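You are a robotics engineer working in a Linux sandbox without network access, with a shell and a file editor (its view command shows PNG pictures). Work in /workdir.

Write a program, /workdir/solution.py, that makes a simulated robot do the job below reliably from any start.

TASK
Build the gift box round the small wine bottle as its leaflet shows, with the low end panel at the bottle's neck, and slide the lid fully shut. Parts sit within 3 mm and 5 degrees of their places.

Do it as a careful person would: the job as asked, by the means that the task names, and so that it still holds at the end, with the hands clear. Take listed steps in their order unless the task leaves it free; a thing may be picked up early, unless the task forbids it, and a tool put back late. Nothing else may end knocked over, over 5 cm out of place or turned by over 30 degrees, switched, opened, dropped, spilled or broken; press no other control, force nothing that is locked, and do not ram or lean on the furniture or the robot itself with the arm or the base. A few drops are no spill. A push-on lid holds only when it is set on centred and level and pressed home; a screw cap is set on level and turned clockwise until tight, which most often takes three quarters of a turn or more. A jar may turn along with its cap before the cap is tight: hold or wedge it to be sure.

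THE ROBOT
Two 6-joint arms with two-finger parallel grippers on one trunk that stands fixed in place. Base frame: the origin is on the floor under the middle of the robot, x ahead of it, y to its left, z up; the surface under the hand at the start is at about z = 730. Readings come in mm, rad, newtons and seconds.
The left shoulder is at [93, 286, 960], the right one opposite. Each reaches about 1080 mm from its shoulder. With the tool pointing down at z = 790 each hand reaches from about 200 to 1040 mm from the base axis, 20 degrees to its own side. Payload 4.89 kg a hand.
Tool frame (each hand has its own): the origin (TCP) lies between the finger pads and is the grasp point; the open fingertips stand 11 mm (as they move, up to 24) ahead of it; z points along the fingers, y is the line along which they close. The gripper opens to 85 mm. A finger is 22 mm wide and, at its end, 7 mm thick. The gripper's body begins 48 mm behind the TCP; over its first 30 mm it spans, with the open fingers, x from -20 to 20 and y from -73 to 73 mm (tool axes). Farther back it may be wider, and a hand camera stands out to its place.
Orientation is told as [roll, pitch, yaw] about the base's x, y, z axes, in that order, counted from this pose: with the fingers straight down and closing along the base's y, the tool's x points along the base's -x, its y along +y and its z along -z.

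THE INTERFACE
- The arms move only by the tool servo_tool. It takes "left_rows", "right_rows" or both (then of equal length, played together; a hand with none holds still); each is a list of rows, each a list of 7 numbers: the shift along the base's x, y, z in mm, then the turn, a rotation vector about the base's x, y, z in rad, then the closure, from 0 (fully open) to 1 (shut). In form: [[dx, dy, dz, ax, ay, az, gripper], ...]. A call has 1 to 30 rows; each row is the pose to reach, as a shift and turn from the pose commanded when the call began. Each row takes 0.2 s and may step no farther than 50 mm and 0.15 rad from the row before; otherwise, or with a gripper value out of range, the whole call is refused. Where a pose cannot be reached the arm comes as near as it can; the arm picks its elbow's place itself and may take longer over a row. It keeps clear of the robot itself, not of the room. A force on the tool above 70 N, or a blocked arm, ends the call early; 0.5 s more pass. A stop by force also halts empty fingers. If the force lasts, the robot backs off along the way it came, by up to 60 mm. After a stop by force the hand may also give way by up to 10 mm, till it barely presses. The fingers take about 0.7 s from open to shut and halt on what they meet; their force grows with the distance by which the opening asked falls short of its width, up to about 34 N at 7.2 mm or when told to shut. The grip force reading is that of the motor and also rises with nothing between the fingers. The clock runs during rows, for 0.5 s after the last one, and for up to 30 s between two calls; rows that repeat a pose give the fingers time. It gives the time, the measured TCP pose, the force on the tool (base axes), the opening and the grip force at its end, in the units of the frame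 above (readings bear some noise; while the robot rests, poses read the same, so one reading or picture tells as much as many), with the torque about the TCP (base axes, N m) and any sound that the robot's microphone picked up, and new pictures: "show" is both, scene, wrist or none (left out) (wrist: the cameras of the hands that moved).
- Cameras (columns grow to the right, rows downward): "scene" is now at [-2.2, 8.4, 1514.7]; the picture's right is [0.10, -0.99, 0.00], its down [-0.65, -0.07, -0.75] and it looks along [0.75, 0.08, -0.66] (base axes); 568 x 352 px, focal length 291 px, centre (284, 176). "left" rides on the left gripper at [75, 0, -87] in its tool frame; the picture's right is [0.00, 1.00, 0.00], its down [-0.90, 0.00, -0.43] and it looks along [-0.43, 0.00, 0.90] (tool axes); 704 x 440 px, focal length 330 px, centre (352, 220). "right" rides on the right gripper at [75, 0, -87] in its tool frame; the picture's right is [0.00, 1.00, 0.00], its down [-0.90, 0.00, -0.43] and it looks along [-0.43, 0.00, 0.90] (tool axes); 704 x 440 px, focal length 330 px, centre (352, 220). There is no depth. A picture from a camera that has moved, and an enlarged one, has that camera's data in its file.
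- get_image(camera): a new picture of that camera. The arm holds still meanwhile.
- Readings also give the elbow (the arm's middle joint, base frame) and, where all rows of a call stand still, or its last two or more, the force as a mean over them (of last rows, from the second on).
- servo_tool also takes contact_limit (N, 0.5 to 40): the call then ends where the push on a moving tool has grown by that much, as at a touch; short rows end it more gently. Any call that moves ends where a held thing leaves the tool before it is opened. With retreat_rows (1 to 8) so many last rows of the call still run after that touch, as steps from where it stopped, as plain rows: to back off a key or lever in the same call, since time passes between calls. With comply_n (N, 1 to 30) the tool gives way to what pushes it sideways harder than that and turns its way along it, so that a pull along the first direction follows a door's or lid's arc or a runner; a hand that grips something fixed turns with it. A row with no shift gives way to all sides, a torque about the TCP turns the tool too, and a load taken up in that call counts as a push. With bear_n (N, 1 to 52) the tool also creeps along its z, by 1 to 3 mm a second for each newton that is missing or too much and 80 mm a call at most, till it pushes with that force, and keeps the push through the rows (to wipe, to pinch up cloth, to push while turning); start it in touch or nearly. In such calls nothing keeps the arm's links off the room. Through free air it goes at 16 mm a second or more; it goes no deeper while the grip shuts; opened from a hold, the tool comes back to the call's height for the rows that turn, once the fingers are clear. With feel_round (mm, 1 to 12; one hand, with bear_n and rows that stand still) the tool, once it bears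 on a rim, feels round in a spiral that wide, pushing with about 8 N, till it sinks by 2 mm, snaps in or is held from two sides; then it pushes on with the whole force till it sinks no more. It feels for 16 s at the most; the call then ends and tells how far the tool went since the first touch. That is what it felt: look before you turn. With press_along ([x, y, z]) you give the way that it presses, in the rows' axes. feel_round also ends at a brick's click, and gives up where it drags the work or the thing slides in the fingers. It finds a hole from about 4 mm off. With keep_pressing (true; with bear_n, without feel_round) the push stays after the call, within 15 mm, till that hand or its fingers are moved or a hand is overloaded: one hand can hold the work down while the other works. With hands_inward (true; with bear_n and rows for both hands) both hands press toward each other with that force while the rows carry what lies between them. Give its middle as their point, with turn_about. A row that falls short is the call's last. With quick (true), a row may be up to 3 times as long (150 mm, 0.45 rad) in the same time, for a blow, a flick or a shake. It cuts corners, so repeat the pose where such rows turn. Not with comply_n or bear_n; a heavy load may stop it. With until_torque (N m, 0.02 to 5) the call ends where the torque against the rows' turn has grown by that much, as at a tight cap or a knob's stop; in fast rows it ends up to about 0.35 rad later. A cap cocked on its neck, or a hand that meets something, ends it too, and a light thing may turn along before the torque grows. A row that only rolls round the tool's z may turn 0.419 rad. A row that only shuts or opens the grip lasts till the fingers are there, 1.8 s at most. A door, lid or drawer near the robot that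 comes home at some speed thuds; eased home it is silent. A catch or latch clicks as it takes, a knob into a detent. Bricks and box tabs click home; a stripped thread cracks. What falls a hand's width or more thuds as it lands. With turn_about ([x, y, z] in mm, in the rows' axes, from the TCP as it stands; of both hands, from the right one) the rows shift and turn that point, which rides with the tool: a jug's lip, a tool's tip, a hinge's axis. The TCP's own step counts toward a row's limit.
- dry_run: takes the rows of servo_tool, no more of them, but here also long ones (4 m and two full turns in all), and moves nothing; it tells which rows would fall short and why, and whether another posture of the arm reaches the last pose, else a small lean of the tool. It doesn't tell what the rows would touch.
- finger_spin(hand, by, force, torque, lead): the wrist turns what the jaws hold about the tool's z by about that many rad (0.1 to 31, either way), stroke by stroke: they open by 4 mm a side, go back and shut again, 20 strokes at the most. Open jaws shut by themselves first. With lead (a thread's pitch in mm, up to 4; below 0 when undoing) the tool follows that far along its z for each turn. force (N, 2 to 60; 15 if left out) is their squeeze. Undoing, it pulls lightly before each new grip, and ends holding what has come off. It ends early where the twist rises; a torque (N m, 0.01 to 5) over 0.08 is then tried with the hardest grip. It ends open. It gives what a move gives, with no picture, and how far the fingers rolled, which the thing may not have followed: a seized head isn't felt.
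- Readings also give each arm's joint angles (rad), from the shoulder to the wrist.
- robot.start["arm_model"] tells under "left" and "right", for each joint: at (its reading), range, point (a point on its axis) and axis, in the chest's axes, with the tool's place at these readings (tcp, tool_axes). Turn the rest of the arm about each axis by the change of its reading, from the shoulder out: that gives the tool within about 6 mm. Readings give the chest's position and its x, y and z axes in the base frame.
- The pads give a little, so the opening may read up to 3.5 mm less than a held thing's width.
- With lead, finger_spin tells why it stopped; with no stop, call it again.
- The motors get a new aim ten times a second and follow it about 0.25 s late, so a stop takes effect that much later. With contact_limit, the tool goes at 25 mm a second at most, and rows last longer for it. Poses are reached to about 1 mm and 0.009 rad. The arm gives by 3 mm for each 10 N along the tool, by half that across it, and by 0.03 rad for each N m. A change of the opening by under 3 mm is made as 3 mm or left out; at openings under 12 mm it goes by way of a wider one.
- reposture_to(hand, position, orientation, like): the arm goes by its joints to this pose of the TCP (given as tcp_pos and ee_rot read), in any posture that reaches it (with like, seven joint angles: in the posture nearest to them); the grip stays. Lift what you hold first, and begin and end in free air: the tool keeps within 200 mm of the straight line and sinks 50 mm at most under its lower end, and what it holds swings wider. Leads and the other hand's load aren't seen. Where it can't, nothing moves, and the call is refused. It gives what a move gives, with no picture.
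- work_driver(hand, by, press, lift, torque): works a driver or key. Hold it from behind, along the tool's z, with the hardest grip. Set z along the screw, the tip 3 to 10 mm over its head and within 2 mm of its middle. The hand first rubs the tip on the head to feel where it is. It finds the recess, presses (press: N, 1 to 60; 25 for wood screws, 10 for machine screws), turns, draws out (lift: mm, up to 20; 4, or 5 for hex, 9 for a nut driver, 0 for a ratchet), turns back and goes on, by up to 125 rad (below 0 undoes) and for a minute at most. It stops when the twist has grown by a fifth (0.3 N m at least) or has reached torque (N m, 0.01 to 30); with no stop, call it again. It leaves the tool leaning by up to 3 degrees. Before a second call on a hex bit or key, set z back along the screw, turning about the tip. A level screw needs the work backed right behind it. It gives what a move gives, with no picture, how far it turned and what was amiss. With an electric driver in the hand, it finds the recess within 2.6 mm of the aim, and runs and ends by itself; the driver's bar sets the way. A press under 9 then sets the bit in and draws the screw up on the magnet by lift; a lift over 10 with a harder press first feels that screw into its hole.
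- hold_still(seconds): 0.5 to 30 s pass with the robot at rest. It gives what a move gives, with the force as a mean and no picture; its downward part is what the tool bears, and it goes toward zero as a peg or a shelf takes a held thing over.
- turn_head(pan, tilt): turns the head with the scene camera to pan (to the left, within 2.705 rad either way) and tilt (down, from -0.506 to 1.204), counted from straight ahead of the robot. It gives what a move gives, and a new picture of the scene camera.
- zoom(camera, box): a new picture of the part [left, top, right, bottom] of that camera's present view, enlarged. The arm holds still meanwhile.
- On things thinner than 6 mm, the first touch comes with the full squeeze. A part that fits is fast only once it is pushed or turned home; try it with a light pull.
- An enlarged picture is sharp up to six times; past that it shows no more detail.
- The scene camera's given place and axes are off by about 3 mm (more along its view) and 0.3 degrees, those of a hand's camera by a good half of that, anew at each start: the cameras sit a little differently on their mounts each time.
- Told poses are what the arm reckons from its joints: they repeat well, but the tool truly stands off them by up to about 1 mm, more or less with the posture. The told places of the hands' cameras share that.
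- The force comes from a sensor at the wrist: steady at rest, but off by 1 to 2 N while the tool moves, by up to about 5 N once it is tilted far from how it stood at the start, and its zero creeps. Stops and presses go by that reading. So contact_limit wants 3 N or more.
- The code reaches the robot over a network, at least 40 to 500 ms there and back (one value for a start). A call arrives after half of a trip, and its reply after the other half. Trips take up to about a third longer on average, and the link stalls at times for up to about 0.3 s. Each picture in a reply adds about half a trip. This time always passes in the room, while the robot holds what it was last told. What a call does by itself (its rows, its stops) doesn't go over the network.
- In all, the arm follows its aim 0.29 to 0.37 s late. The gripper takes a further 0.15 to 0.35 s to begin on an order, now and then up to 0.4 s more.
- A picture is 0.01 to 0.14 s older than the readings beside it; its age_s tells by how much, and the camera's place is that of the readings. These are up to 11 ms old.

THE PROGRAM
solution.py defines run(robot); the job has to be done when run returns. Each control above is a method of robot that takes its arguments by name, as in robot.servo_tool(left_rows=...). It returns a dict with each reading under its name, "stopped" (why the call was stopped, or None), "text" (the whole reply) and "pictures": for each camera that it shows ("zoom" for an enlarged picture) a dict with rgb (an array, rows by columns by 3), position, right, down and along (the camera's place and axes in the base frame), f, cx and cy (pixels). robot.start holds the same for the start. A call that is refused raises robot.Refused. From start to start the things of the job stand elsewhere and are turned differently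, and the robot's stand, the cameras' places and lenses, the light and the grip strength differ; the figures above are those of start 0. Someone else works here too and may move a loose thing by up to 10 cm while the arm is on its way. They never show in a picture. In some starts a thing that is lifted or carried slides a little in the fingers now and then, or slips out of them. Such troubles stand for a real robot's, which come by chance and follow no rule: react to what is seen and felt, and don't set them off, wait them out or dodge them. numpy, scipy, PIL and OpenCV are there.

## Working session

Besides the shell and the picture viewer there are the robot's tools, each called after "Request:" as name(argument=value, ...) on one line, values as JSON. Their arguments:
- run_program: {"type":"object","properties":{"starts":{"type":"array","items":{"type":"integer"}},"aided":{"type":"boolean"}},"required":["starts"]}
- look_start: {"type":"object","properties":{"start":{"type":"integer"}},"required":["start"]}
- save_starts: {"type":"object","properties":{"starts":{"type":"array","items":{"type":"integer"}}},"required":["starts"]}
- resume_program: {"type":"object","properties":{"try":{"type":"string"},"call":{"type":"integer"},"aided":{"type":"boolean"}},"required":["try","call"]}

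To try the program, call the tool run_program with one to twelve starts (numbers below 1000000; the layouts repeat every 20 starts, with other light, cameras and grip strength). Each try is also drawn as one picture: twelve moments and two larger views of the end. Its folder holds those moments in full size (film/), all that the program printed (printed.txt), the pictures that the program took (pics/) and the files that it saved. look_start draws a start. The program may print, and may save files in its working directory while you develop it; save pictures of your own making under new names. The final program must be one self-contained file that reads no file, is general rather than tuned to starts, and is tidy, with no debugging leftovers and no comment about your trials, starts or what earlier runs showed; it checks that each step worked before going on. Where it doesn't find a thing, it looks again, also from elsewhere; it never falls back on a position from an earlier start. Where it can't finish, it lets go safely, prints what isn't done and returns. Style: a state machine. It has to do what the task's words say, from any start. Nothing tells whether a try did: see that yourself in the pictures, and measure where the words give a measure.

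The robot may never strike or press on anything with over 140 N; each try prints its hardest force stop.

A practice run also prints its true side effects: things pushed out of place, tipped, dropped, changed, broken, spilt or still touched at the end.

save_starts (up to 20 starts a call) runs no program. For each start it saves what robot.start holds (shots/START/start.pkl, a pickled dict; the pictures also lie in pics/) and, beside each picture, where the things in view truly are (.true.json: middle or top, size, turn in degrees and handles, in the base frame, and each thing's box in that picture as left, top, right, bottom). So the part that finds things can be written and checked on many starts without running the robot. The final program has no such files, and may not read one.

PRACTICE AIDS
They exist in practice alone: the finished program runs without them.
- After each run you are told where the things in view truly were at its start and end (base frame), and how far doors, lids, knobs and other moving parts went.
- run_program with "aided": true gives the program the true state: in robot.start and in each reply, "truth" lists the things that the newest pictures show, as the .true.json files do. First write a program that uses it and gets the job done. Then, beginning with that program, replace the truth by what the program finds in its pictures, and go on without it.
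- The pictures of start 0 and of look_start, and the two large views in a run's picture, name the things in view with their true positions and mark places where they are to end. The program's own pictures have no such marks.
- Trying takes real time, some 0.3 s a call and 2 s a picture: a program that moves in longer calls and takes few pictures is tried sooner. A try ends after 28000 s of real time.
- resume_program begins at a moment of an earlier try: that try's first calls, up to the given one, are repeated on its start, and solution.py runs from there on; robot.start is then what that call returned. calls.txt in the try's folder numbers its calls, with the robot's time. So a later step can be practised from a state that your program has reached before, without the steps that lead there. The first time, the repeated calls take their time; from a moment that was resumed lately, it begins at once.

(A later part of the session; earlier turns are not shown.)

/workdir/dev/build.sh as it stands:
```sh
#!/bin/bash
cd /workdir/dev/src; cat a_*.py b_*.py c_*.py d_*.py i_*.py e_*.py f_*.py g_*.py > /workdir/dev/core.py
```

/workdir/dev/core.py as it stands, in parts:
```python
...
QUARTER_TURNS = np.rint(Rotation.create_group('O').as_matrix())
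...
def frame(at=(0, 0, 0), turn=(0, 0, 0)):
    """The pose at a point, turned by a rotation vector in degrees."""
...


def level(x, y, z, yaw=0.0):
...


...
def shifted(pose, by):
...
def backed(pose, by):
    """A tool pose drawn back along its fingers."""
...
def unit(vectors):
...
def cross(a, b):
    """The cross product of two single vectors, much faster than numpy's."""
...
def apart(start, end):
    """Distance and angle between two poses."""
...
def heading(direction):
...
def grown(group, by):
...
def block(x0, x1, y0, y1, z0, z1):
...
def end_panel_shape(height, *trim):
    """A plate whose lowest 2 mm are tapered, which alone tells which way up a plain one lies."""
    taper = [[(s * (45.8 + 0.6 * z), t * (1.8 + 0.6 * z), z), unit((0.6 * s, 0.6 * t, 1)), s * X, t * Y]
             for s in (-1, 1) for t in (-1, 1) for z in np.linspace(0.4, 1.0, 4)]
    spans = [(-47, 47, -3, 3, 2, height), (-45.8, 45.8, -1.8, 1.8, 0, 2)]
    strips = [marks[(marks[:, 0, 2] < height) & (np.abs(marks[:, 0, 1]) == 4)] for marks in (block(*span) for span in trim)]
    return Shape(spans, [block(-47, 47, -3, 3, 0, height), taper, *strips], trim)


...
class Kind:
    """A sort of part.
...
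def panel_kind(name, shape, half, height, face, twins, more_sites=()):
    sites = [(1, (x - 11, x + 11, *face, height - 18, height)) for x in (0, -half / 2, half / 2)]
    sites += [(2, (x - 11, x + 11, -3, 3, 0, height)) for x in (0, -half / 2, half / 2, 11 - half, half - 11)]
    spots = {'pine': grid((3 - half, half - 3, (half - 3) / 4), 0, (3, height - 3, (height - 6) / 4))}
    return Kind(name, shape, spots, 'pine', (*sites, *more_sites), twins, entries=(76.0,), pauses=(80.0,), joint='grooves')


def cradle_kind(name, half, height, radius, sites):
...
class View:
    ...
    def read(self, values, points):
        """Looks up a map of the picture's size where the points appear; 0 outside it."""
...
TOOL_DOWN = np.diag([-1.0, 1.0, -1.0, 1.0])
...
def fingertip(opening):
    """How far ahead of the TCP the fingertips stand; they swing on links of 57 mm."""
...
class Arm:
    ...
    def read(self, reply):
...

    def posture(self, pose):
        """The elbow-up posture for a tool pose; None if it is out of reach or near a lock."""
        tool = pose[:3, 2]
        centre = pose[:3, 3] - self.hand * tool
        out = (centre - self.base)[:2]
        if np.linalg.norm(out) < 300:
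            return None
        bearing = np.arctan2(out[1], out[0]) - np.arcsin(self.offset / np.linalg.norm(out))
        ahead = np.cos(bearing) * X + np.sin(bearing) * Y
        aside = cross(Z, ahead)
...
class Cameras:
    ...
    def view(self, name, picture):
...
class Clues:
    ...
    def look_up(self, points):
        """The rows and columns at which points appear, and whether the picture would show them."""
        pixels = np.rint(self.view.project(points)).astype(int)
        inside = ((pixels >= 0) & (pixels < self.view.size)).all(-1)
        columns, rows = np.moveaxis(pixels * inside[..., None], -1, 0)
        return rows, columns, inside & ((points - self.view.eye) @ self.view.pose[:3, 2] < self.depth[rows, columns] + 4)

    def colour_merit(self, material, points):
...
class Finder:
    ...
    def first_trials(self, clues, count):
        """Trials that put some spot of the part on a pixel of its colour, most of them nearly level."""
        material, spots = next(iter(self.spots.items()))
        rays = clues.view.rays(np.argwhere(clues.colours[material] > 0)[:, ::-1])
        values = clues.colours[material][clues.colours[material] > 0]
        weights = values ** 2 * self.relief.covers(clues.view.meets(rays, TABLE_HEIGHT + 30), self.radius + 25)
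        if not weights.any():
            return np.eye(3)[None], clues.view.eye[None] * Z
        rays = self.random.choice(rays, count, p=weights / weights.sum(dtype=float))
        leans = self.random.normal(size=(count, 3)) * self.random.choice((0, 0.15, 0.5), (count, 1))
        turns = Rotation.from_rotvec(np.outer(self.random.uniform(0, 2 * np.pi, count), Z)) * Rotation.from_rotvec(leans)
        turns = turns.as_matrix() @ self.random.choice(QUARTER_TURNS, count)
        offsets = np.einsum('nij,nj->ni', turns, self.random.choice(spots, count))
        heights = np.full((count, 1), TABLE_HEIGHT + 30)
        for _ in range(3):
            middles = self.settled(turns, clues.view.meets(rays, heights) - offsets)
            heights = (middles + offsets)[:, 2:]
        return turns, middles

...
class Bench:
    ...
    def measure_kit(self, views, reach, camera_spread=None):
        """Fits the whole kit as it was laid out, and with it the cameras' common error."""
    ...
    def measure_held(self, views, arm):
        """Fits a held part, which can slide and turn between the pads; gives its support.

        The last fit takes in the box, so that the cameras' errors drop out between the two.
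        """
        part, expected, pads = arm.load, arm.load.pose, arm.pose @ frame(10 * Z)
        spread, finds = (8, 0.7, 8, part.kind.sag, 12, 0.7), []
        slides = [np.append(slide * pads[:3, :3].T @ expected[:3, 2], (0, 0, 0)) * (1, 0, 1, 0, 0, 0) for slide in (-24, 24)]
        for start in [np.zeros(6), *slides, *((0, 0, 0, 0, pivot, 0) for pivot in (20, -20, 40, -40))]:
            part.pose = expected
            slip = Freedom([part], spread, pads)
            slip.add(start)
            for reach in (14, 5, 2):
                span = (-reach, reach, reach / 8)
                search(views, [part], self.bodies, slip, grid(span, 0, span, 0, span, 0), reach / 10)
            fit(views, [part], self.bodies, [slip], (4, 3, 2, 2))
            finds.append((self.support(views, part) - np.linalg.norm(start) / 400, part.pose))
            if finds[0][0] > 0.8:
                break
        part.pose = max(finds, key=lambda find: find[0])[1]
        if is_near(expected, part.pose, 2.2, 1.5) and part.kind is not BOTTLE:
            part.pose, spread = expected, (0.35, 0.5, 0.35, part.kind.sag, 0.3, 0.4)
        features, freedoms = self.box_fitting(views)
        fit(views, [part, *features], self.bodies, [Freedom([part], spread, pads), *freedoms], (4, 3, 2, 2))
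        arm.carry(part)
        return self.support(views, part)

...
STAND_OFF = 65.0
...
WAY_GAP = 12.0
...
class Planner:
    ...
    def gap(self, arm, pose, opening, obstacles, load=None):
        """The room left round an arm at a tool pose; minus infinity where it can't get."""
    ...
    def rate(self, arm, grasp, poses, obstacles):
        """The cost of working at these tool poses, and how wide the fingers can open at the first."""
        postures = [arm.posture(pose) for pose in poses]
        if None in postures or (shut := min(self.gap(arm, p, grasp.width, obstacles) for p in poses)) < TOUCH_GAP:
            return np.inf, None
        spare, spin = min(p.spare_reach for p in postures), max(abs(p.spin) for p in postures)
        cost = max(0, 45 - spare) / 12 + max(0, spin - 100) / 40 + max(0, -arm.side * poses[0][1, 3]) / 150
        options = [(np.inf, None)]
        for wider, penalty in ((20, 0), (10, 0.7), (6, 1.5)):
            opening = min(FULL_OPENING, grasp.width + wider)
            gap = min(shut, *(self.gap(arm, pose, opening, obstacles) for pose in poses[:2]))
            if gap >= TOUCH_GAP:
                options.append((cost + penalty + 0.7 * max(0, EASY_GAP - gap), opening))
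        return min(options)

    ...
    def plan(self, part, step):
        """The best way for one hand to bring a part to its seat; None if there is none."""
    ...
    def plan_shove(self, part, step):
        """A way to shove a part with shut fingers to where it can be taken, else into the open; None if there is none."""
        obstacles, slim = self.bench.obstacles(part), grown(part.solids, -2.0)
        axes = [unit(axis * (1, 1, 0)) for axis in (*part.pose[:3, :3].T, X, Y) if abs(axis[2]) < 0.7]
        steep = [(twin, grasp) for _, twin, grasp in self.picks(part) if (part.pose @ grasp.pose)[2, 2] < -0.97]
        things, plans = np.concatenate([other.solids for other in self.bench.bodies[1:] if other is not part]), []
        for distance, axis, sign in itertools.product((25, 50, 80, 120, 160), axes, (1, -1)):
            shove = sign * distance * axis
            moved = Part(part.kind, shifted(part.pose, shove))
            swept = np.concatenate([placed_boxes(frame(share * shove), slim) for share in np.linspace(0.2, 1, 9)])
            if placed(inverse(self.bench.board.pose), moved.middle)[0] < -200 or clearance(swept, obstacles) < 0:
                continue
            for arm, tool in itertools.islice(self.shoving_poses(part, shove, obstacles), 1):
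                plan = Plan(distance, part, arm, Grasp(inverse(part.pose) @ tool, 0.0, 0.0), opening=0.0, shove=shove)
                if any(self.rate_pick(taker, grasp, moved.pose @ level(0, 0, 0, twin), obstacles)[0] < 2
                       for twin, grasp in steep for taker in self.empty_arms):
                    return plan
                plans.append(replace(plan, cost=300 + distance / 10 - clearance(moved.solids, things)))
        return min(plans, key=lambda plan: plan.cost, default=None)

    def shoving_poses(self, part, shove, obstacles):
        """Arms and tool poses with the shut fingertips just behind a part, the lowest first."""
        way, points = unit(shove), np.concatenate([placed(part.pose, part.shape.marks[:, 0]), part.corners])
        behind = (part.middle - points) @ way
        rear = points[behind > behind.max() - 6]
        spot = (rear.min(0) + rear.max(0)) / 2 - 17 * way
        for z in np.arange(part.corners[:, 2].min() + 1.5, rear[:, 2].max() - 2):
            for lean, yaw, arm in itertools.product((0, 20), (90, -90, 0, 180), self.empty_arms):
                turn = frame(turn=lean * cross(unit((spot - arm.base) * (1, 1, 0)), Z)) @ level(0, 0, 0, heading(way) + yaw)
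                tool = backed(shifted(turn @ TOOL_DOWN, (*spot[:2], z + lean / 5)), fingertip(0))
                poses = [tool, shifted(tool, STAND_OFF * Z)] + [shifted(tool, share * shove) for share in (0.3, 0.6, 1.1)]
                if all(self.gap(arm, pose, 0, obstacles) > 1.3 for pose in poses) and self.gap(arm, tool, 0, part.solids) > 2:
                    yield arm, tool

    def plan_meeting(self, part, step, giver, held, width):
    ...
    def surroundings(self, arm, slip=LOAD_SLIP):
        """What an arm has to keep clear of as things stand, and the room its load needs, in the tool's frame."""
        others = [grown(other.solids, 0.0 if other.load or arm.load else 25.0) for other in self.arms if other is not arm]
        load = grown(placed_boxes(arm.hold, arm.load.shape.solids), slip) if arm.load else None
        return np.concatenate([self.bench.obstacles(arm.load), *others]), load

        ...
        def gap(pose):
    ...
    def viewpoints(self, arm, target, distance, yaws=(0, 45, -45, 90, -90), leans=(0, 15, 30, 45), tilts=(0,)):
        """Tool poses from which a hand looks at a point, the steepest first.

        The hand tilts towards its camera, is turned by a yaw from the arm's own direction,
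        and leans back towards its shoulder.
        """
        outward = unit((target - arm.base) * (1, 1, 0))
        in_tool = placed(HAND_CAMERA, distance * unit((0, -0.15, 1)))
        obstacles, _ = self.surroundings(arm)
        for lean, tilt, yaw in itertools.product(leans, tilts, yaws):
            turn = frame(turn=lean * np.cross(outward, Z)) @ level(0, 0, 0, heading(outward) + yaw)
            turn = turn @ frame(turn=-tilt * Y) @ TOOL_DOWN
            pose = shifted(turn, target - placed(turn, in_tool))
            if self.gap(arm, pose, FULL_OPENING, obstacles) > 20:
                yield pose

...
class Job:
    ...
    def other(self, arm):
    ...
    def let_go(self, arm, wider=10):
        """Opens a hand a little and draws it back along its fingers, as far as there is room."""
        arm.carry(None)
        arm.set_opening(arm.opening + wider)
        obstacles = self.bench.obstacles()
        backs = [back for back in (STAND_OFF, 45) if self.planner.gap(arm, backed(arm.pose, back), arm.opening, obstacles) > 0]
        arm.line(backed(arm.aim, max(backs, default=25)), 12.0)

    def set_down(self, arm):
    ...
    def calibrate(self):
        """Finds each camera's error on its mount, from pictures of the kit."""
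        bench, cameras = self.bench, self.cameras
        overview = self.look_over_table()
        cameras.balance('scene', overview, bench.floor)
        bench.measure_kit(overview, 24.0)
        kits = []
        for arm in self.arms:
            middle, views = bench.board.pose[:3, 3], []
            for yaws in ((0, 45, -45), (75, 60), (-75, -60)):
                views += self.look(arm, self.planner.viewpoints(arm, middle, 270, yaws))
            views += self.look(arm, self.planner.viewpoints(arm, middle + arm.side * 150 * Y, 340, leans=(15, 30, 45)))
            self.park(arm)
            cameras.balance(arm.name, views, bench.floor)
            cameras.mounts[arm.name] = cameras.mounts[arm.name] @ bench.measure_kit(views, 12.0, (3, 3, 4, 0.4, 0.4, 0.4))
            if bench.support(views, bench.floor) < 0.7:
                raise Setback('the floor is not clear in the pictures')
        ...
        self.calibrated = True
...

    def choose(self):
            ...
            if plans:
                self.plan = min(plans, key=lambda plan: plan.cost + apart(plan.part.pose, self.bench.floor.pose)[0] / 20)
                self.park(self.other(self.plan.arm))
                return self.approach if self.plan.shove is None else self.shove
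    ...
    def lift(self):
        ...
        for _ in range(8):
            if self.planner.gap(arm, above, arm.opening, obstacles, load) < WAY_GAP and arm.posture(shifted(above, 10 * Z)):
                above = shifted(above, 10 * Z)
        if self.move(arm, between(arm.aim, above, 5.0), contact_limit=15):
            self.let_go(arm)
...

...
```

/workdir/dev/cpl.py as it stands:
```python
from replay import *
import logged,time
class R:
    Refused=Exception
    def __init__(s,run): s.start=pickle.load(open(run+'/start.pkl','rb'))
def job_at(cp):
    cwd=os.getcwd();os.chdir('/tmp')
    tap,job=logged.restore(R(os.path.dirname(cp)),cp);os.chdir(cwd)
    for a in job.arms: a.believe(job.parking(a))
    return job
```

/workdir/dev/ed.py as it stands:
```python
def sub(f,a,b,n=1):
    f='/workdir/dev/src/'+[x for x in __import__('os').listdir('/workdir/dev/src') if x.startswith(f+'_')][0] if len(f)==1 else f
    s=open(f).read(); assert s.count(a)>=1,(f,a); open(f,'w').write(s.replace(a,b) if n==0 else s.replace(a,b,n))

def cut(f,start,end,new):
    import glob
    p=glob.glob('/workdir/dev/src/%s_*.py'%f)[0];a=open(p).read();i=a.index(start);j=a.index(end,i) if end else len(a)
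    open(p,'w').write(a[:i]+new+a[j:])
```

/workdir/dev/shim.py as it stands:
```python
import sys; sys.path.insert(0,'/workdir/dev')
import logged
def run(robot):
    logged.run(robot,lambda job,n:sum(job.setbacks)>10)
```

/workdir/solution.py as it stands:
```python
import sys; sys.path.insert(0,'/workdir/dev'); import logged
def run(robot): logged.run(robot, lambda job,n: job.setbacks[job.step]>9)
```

```bash
cd /workdir/dev; export OMP_NUM_THREADS=1; python3 - <<'E'
from ed import *
sub('f',"""        cost = max(0, 45 - spare) / 12 + max(0, spin - 100) / 40 + max(0, -arm.side * poses[0][1, 3]) / 150
""","""        cost = np.interp(spare, (6, 16, 45), (6.5, 2.4, 0)) + max(0, spin - 100) / 40
        cost += max(0, -arm.side * poses[0][1, 3]) / 150
""")
E
bash build.sh; time python3 t34.py; awk 'length>120{print FILENAME":"FNR": "length}' src/*.py
```

```text
left [59.  5. 80.] [-0.5  0.  -0.9] spare [32, 27, 16] gap [np.float64(9.9), np.float64(33.9), 60.0] pick spare 65.21359854055368
5.9 left [ 8.5  5.  75.5] [-0.7  0.  -0.7] spare [36, 33, 24] gap [np.float64(6.9), np.float64(30.9), 60.0] pick spare 68.16207580423475
6.1 left [ 7.3  5.  76.5] [-0.6  0.  -0.8] spare [29, 25, 16] gap [np.float64(6.9), np.float64(30.9), 60.0] pick spare 73.77393022026433
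10.6 right [-60.    5.   75.5] [ 0.7  0.  -0.7] spare [17, 14, 7] gap [np.float64(5.7), np.float64(33.9), 60.0] pick spare 0
10.7 right [-60.    5.   75.5] [ 0.7  0.  -0.7] spare [17, 14, 7] gap [np.float64(5.7), np.float64(33.9), 60.0] pick spare 0
left [10.6  5.  77.6] [-0.7  0.  -0.7] spare [27, 24, 16] gap [np.float64(9.0), np.float64(33.0), 60.0] pick spare 52.37102141139951
6.6 left [ 8.5  5.  75.5] [-0.7  0.  -0.7] spare [26, 24, 16] gap [np.float64(6.9), np.float64(30.9), 60.0] pick spare 53.256803343235106
6.8 left [10.6  5.  77.6] [-0.7  0.  -0.7] spare [27, 24, 16] gap [np.float64(9.0), np.float64(33.0), 60.0] pick spare 52.37102141139951
6.9 right [-60.    5.   75.5] [ 0.7  0.  -0.7] spare [27, 25, 17] gap [np.float64(5.7), np.float64(33.9), 60.0] pick spare 0
6.9 right [-60.    5.   75.5] [ 0.7  0.  -0.7] spare [27, 25, 17] gap [np.float64(5.7), np.float64(33.9), 60.0] pick spare 0
0.8089171974522293 [-0.3 21.7 -2.2]
src/b_models.py:120: 124
src/b_models.py:180: 123
src/e_bench.py:185: 125
src/f_planner.py:156: 122
src/f_planner.py:183: 124
src/f_planner.py:185: 122
src/f_planner.py:186: 126
src/f_planner.py:239: 122
src/g_job.py:75: 127
src/g_job.py:178: 122
src/g_job.py:207: 121
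src/g_job.py:316: 124
src/i_finder.py:59: 121
src/i_finder.py:140: 121
real	0m8.213s
user	0m8.113s
sys	0m0.064s
```

```bash
cd /workdir/dev; python3 - <<'E'
from ed import *
sub('b',"""    strips = [marks[(marks[:, 0, 2] < height) & (np.abs(marks[:, 0, 1]) == 4)] for marks in (block(*span) for span in trim)]
""","""    strips = [block(*span) for span in trim]
    strips = [marks[(marks[:, 0, 2] < height) & (np.abs(marks[:, 0, 1]) == 4)] for marks in strips]
""")
sub('b',"""    return Kind(name, shape, spots, 'pine', (*sites, *more_sites), twins, entries=(76.0,), pauses=(80.0,), joint='grooves')
""","""    return Kind(name, shape, spots, 'pine', (*sites, *more_sites), twins,
                entries=(76.0,), pauses=(80.0,), joint='grooves')
""")
sub('e',"""        slides = [np.append(slide * pads[:3, :3].T @ expected[:3, 2], (0, 0, 0)) * (1, 0, 1, 0, 0, 0) for slide in (-24, 24)]
""","""        lengthwise = np.append(pads[:3, :3].T @ expected[:3, 2] * (1, 0, 1), (0, 0, 0))
        slides = [slide * lengthwise for slide in (-24, 24)]
""")
sub('f',"""        \"\"\"A way to shove a part with shut fingers to where it can be taken, else into the open; None if there is none.\"\"\"
""","""        \"\"\"A way to shove a part with shut fingers to where it can be taken, else into the open, if there is one.\"\"\"
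""")
sub('f',"""                turn = frame(turn=lean * cross(unit((spot - arm.base) * (1, 1, 0)), Z)) @ level(0, 0, 0, heading(way) + yaw)
                tool = backed(shifted(turn @ TOOL_DOWN, (*spot[:2], z + lean / 5)), fingertip(0))
                poses = [tool, shifted(tool, STAND_OFF * Z)] + [shifted(tool, share * shove) for share in (0.3, 0.6, 1.1)]
                if all(self.gap(arm, pose, 0, obstacles) > 1.3 for pose in poses) and self.gap(arm, tool, 0, part.solids) > 2:
                    yield arm, tool
""","""                turn = arm.leaning(spot, lean) @ level(0, 0, 0, heading(way) + yaw)
                tool = backed(shifted(turn @ TOOL_DOWN, (*spot[:2], z + lean / 5)), fingertip(0))
                poses = [shifted(tool, by) for by in (0 * Z, STAND_OFF * Z, 0.3 * shove, 0.6 * shove, 1.1 * shove)]
                if all(self.gap(arm, pose, 0, obstacles) > 1.3 for pose in poses) and \\
                        self.gap(arm, tool, 0, part.solids) > 2:
                    yield arm, tool
""")
sub('f',"""        others = [grown(other.solids, 0.0 if other.load or arm.load else 25.0) for other in self.arms if other is not arm]
""","""        others = [grown(other.solids, 0 if other.load or arm.load else 25) for other in self.arms if other is not arm]
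""")
sub('f',"""        outward = unit((target - arm.base) * (1, 1, 0))
        in_tool""","""        in_tool""")
sub('f',"""            turn = frame(turn=lean * np.cross(outward, Z)) @ level(0, 0, 0, heading(outward) + yaw)
""","""            turn = arm.leaning(target, lean) @ level(0, 0, 0, heading(target - arm.base) + yaw)
""")
sub('d',"""    def posture(self, pose):
""","""    def leaning(self, target, lean):
        \"\"\"The turn that leans a hand over a point back towards its shoulder.\"\"\"
        return frame(turn=lean * cross(unit((target - self.base) * (1, 1, 0)), Z))

    def posture(self, pose):
""")
sub('g',"""        backs = [back for back in (STAND_OFF, 45) if self.planner.gap(arm, backed(arm.pose, back), arm.opening, obstacles) > 0]
""","""        backs = [back for back in (STAND_OFF, 45)
                 if self.planner.gap(arm, backed(arm.pose, back), arm.opening, obstacles) > 0]
""")
sub('g',"""            cameras.mounts[arm.name] = cameras.mounts[arm.name] @ bench.measure_kit(views, 12.0, (3, 3, 4, 0.4, 0.4, 0.4))
""","""            error = bench.measure_kit(views, 12.0, (3, 3, 4, 0.4, 0.4, 0.4))
            cameras.mounts[arm.name] = cameras.mounts[arm.name] @ error
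""")
sub('g',"""                self.plan = min(plans, key=lambda plan: plan.cost + apart(plan.part.pose, self.bench.floor.pose)[0] / 20)
""","""                floor = self.bench.floor.pose
                self.plan = min(plans, key=lambda plan: plan.cost + apart(plan.part.pose, floor)[0] / 20)
""")
sub('g',"""            if self.planner.gap(arm, above, arm.opening, obstacles, load) < WAY_GAP and arm.posture(shifted(above, 10 * Z)):
                above = shifted(above, 10 * Z)
""","""            higher = shifted(above, 10 * Z)
            if self.planner.gap(arm, above, arm.opening, obstacles, load) < WAY_GAP and arm.posture(higher):
                above = higher
""")
sub('i',"""        return rows, columns, inside & ((points - self.view.eye) @ self.view.pose[:3, 2] < self.depth[rows, columns] + 4)
""","""        depths = (points - self.view.eye) @ self.view.pose[:3, 2]
        return rows, columns, inside & (depths < self.depth[rows, columns] + 4)
""")
sub('i',"""        turns = Rotation.from_rotvec(np.outer(self.random.uniform(0, 2 * np.pi, count), Z)) * Rotation.from_rotvec(leans)
        turns = turns.as_matrix() @""","""        yaws = np.outer(self.random.uniform(0, 2 * np.pi, count), Z)
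        turns = (Rotation.from_rotvec(yaws) * Rotation.from_rotvec(leans)).as_matrix() @""")
E
bash build.sh; awk 'length>120{print FILENAME":"FNR": "length}' src/*.py; grep -n -B3 -A3 '^# ------' core.py | head -120; export OMP_NUM_THREADS=1; python3 t34.py | head -3
```

```text
src/i_finder.py:142: 129
17-QUARTER_TURNS = np.rint(Rotation.create_group('O').as_matrix())
18-
19-
20:# ---------------------------------------------------------------------------- poses and boxes
21-
22-def frame(at=(0, 0, 0), turn=(0, 0, 0)):
23-    """The pose at a point, turned by a rotation vector in degrees."""
--
173-    return first_hits(eye, points, group) < 0.998
174-
175-
176:# ---------------------------------------------------------------------------- models of the things
177-
178-def edge(start, end, normal_a, normal_b):
179-    """Marks along an edge. Each is four rows: point, direction, the normals of its two faces.
--
450-        self.kind, self.step, self.askew = kind, None, False
451-
452-
453:# ---------------------------------------------------------------------------- fitting models to pictures
454-
455-EDGE_CONTRAST = 0.025
456-GAMMA = 2.2
--
689-    return np.concatenate(values)
690-
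691-
692:# ---------------------------------------------------------------------------- the arms and cameras
693-
694-FULL_OPENING = 85.0
695-TOOL_DOWN = np.diag([-1.0, 1.0, -1.0, 1.0])
--
935-
936-
937-
938:# ---------------------------------------------------------------------------- finding a lost part
939-
940-class Relief:
941-    """The height of the known things over the table, in cells of the kit's frame, a little slimmed."""
--
1108-        return chosen[:count]
1109-
1110-
1111:# ---------------------------------------------------------------------------- what stands on the table
1112-
1113-SEEN = 0.5
1114-HINTED, DOUBTFUL, FOUND = 40, 70, 100
--
1401-        evidence, part = max(finds, key=lambda find: find[0])
1402-        part.pose = finder.levelled(part.pose)
1403-        return evidence, part
1404:# ---------------------------------------------------------------------------- planning grasps and ways
1405-
1406-STAND_OFF = 65.0
1407-HOVER_GAP = 22.0
--
1712-        return sorted(poses, key=merit, reverse=True)
1713-
1714-
1715:# ---------------------------------------------------------------------------- the job
1716-
1717-MOST_SETBACKS = 20
1718-LID_NOSE_LAID = 207.0
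left [59.  5. 80.] [-0.5  0.  -0.9] spare [32, 27, 16] gap [np.float64(9.9), np.float64(33.9), 60.0] pick spare 65.21359854055368
5.9 left [ 8.5  5.  75.5] [-0.7  0.  -0.7] spare [36, 33, 24] gap [np.float64(6.9), np.float64(30.9), 60.0] pick spare 68.16207580423475
6.1 left [ 7.3  5.  76.5] [-0.6  0.  -0.8] spare [29, 25, 16] gap [np.float64(6.9), np.float64(30.9), 60.0] pick spare 73.77393022026433
```

```bash
cd /workdir/dev; sed -n 140,143p src/i_finder.py; python3 - <<'E'
from ed import *
sub('i',"""        turns = (Rotation.from_rotvec(yaws) * Rotation.from_rotvec(leans)).as_matrix() @ self.random.choice(QUARTER_TURNS, count)
""","""        turns = (Rotation.from_rotvec(yaws) * Rotation.from_rotvec(leans)).as_matrix()
        turns = turns @ self.random.choice(QUARTER_TURNS, count)
""")
E
cat > build.sh <<'E'
#!/bin/bash
cd /workdir/dev/src; python3 - <<'P'
import glob
open('/workdir/dev/core.py','w').write('\n\n\n'.join(open(glob.glob(k+'_*.py')[0]).read().strip('\n') for k in 'abcdiefg')+'\n')
P
E
bash build.sh; awk 'length>120' core.py; cat > unused.py <<'E'
import ast,re,collections
s=open('/workdir/dev/core.py').read();t=ast.parse(s)
w=collections.Counter(re.findall(r'\w+',s))
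for n in ast.walk(t):
    if isinstance(n,(ast.FunctionDef,ast.ClassDef)) and w[n.name]<2: print('def',n.name)
    if isinstance(n,ast.Attribute) and isinstance(n.ctx,ast.Store) and not any(isinstance(m,ast.Attribute) and m.attr==n.attr and isinstance(m.ctx,ast.Load) for m in ast.walk(t)): print('attr',n.attr)
    if isinstance(n,ast.FunctionDef):
        loads={m.id for m in ast.walk(n) if isinstance(m,ast.Name) and isinstance(m.ctx,ast.Load)}
        for m in ast.walk(n):
            if isinstance(m,ast.Name) and isinstance(m.ctx,ast.Store) and m.id not in loads and m.id!='_': print('local',n.name,m.id)
        for a in n.args.args:
            if a.arg not in loads and a.arg!='self': print('arg',n.name,a.arg)
for n in t.body:
    if isinstance(n,ast.Assign):
        for m in ast.walk(n):
            if isinstance(m,ast.Name) and isinstance(m.ctx,ast.Store) and w[m.id]<2: print('const',m.id)
E
python3 unused.py; cp ../solution.py shim.py; cp core.py ../solution.py; wc ../solution.py
```

```text
        leans = self.random.normal(size=(count, 3)) * self.random.choice((0, 0.15, 0.5), (count, 1))
        yaws = np.outer(self.random.uniform(0, 2 * np.pi, count), Z)
        turns = (Rotation.from_rotvec(yaws) * Rotation.from_rotvec(leans)).as_matrix() @ self.random.choice(QUARTER_TURNS, count)
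        offsets = np.einsum('nij,nj->ni', turns, self.random.choice(spots, count))
def __len__
arg plan_shove step
attr weight
  2223  13627 111876 ../solution.py
```

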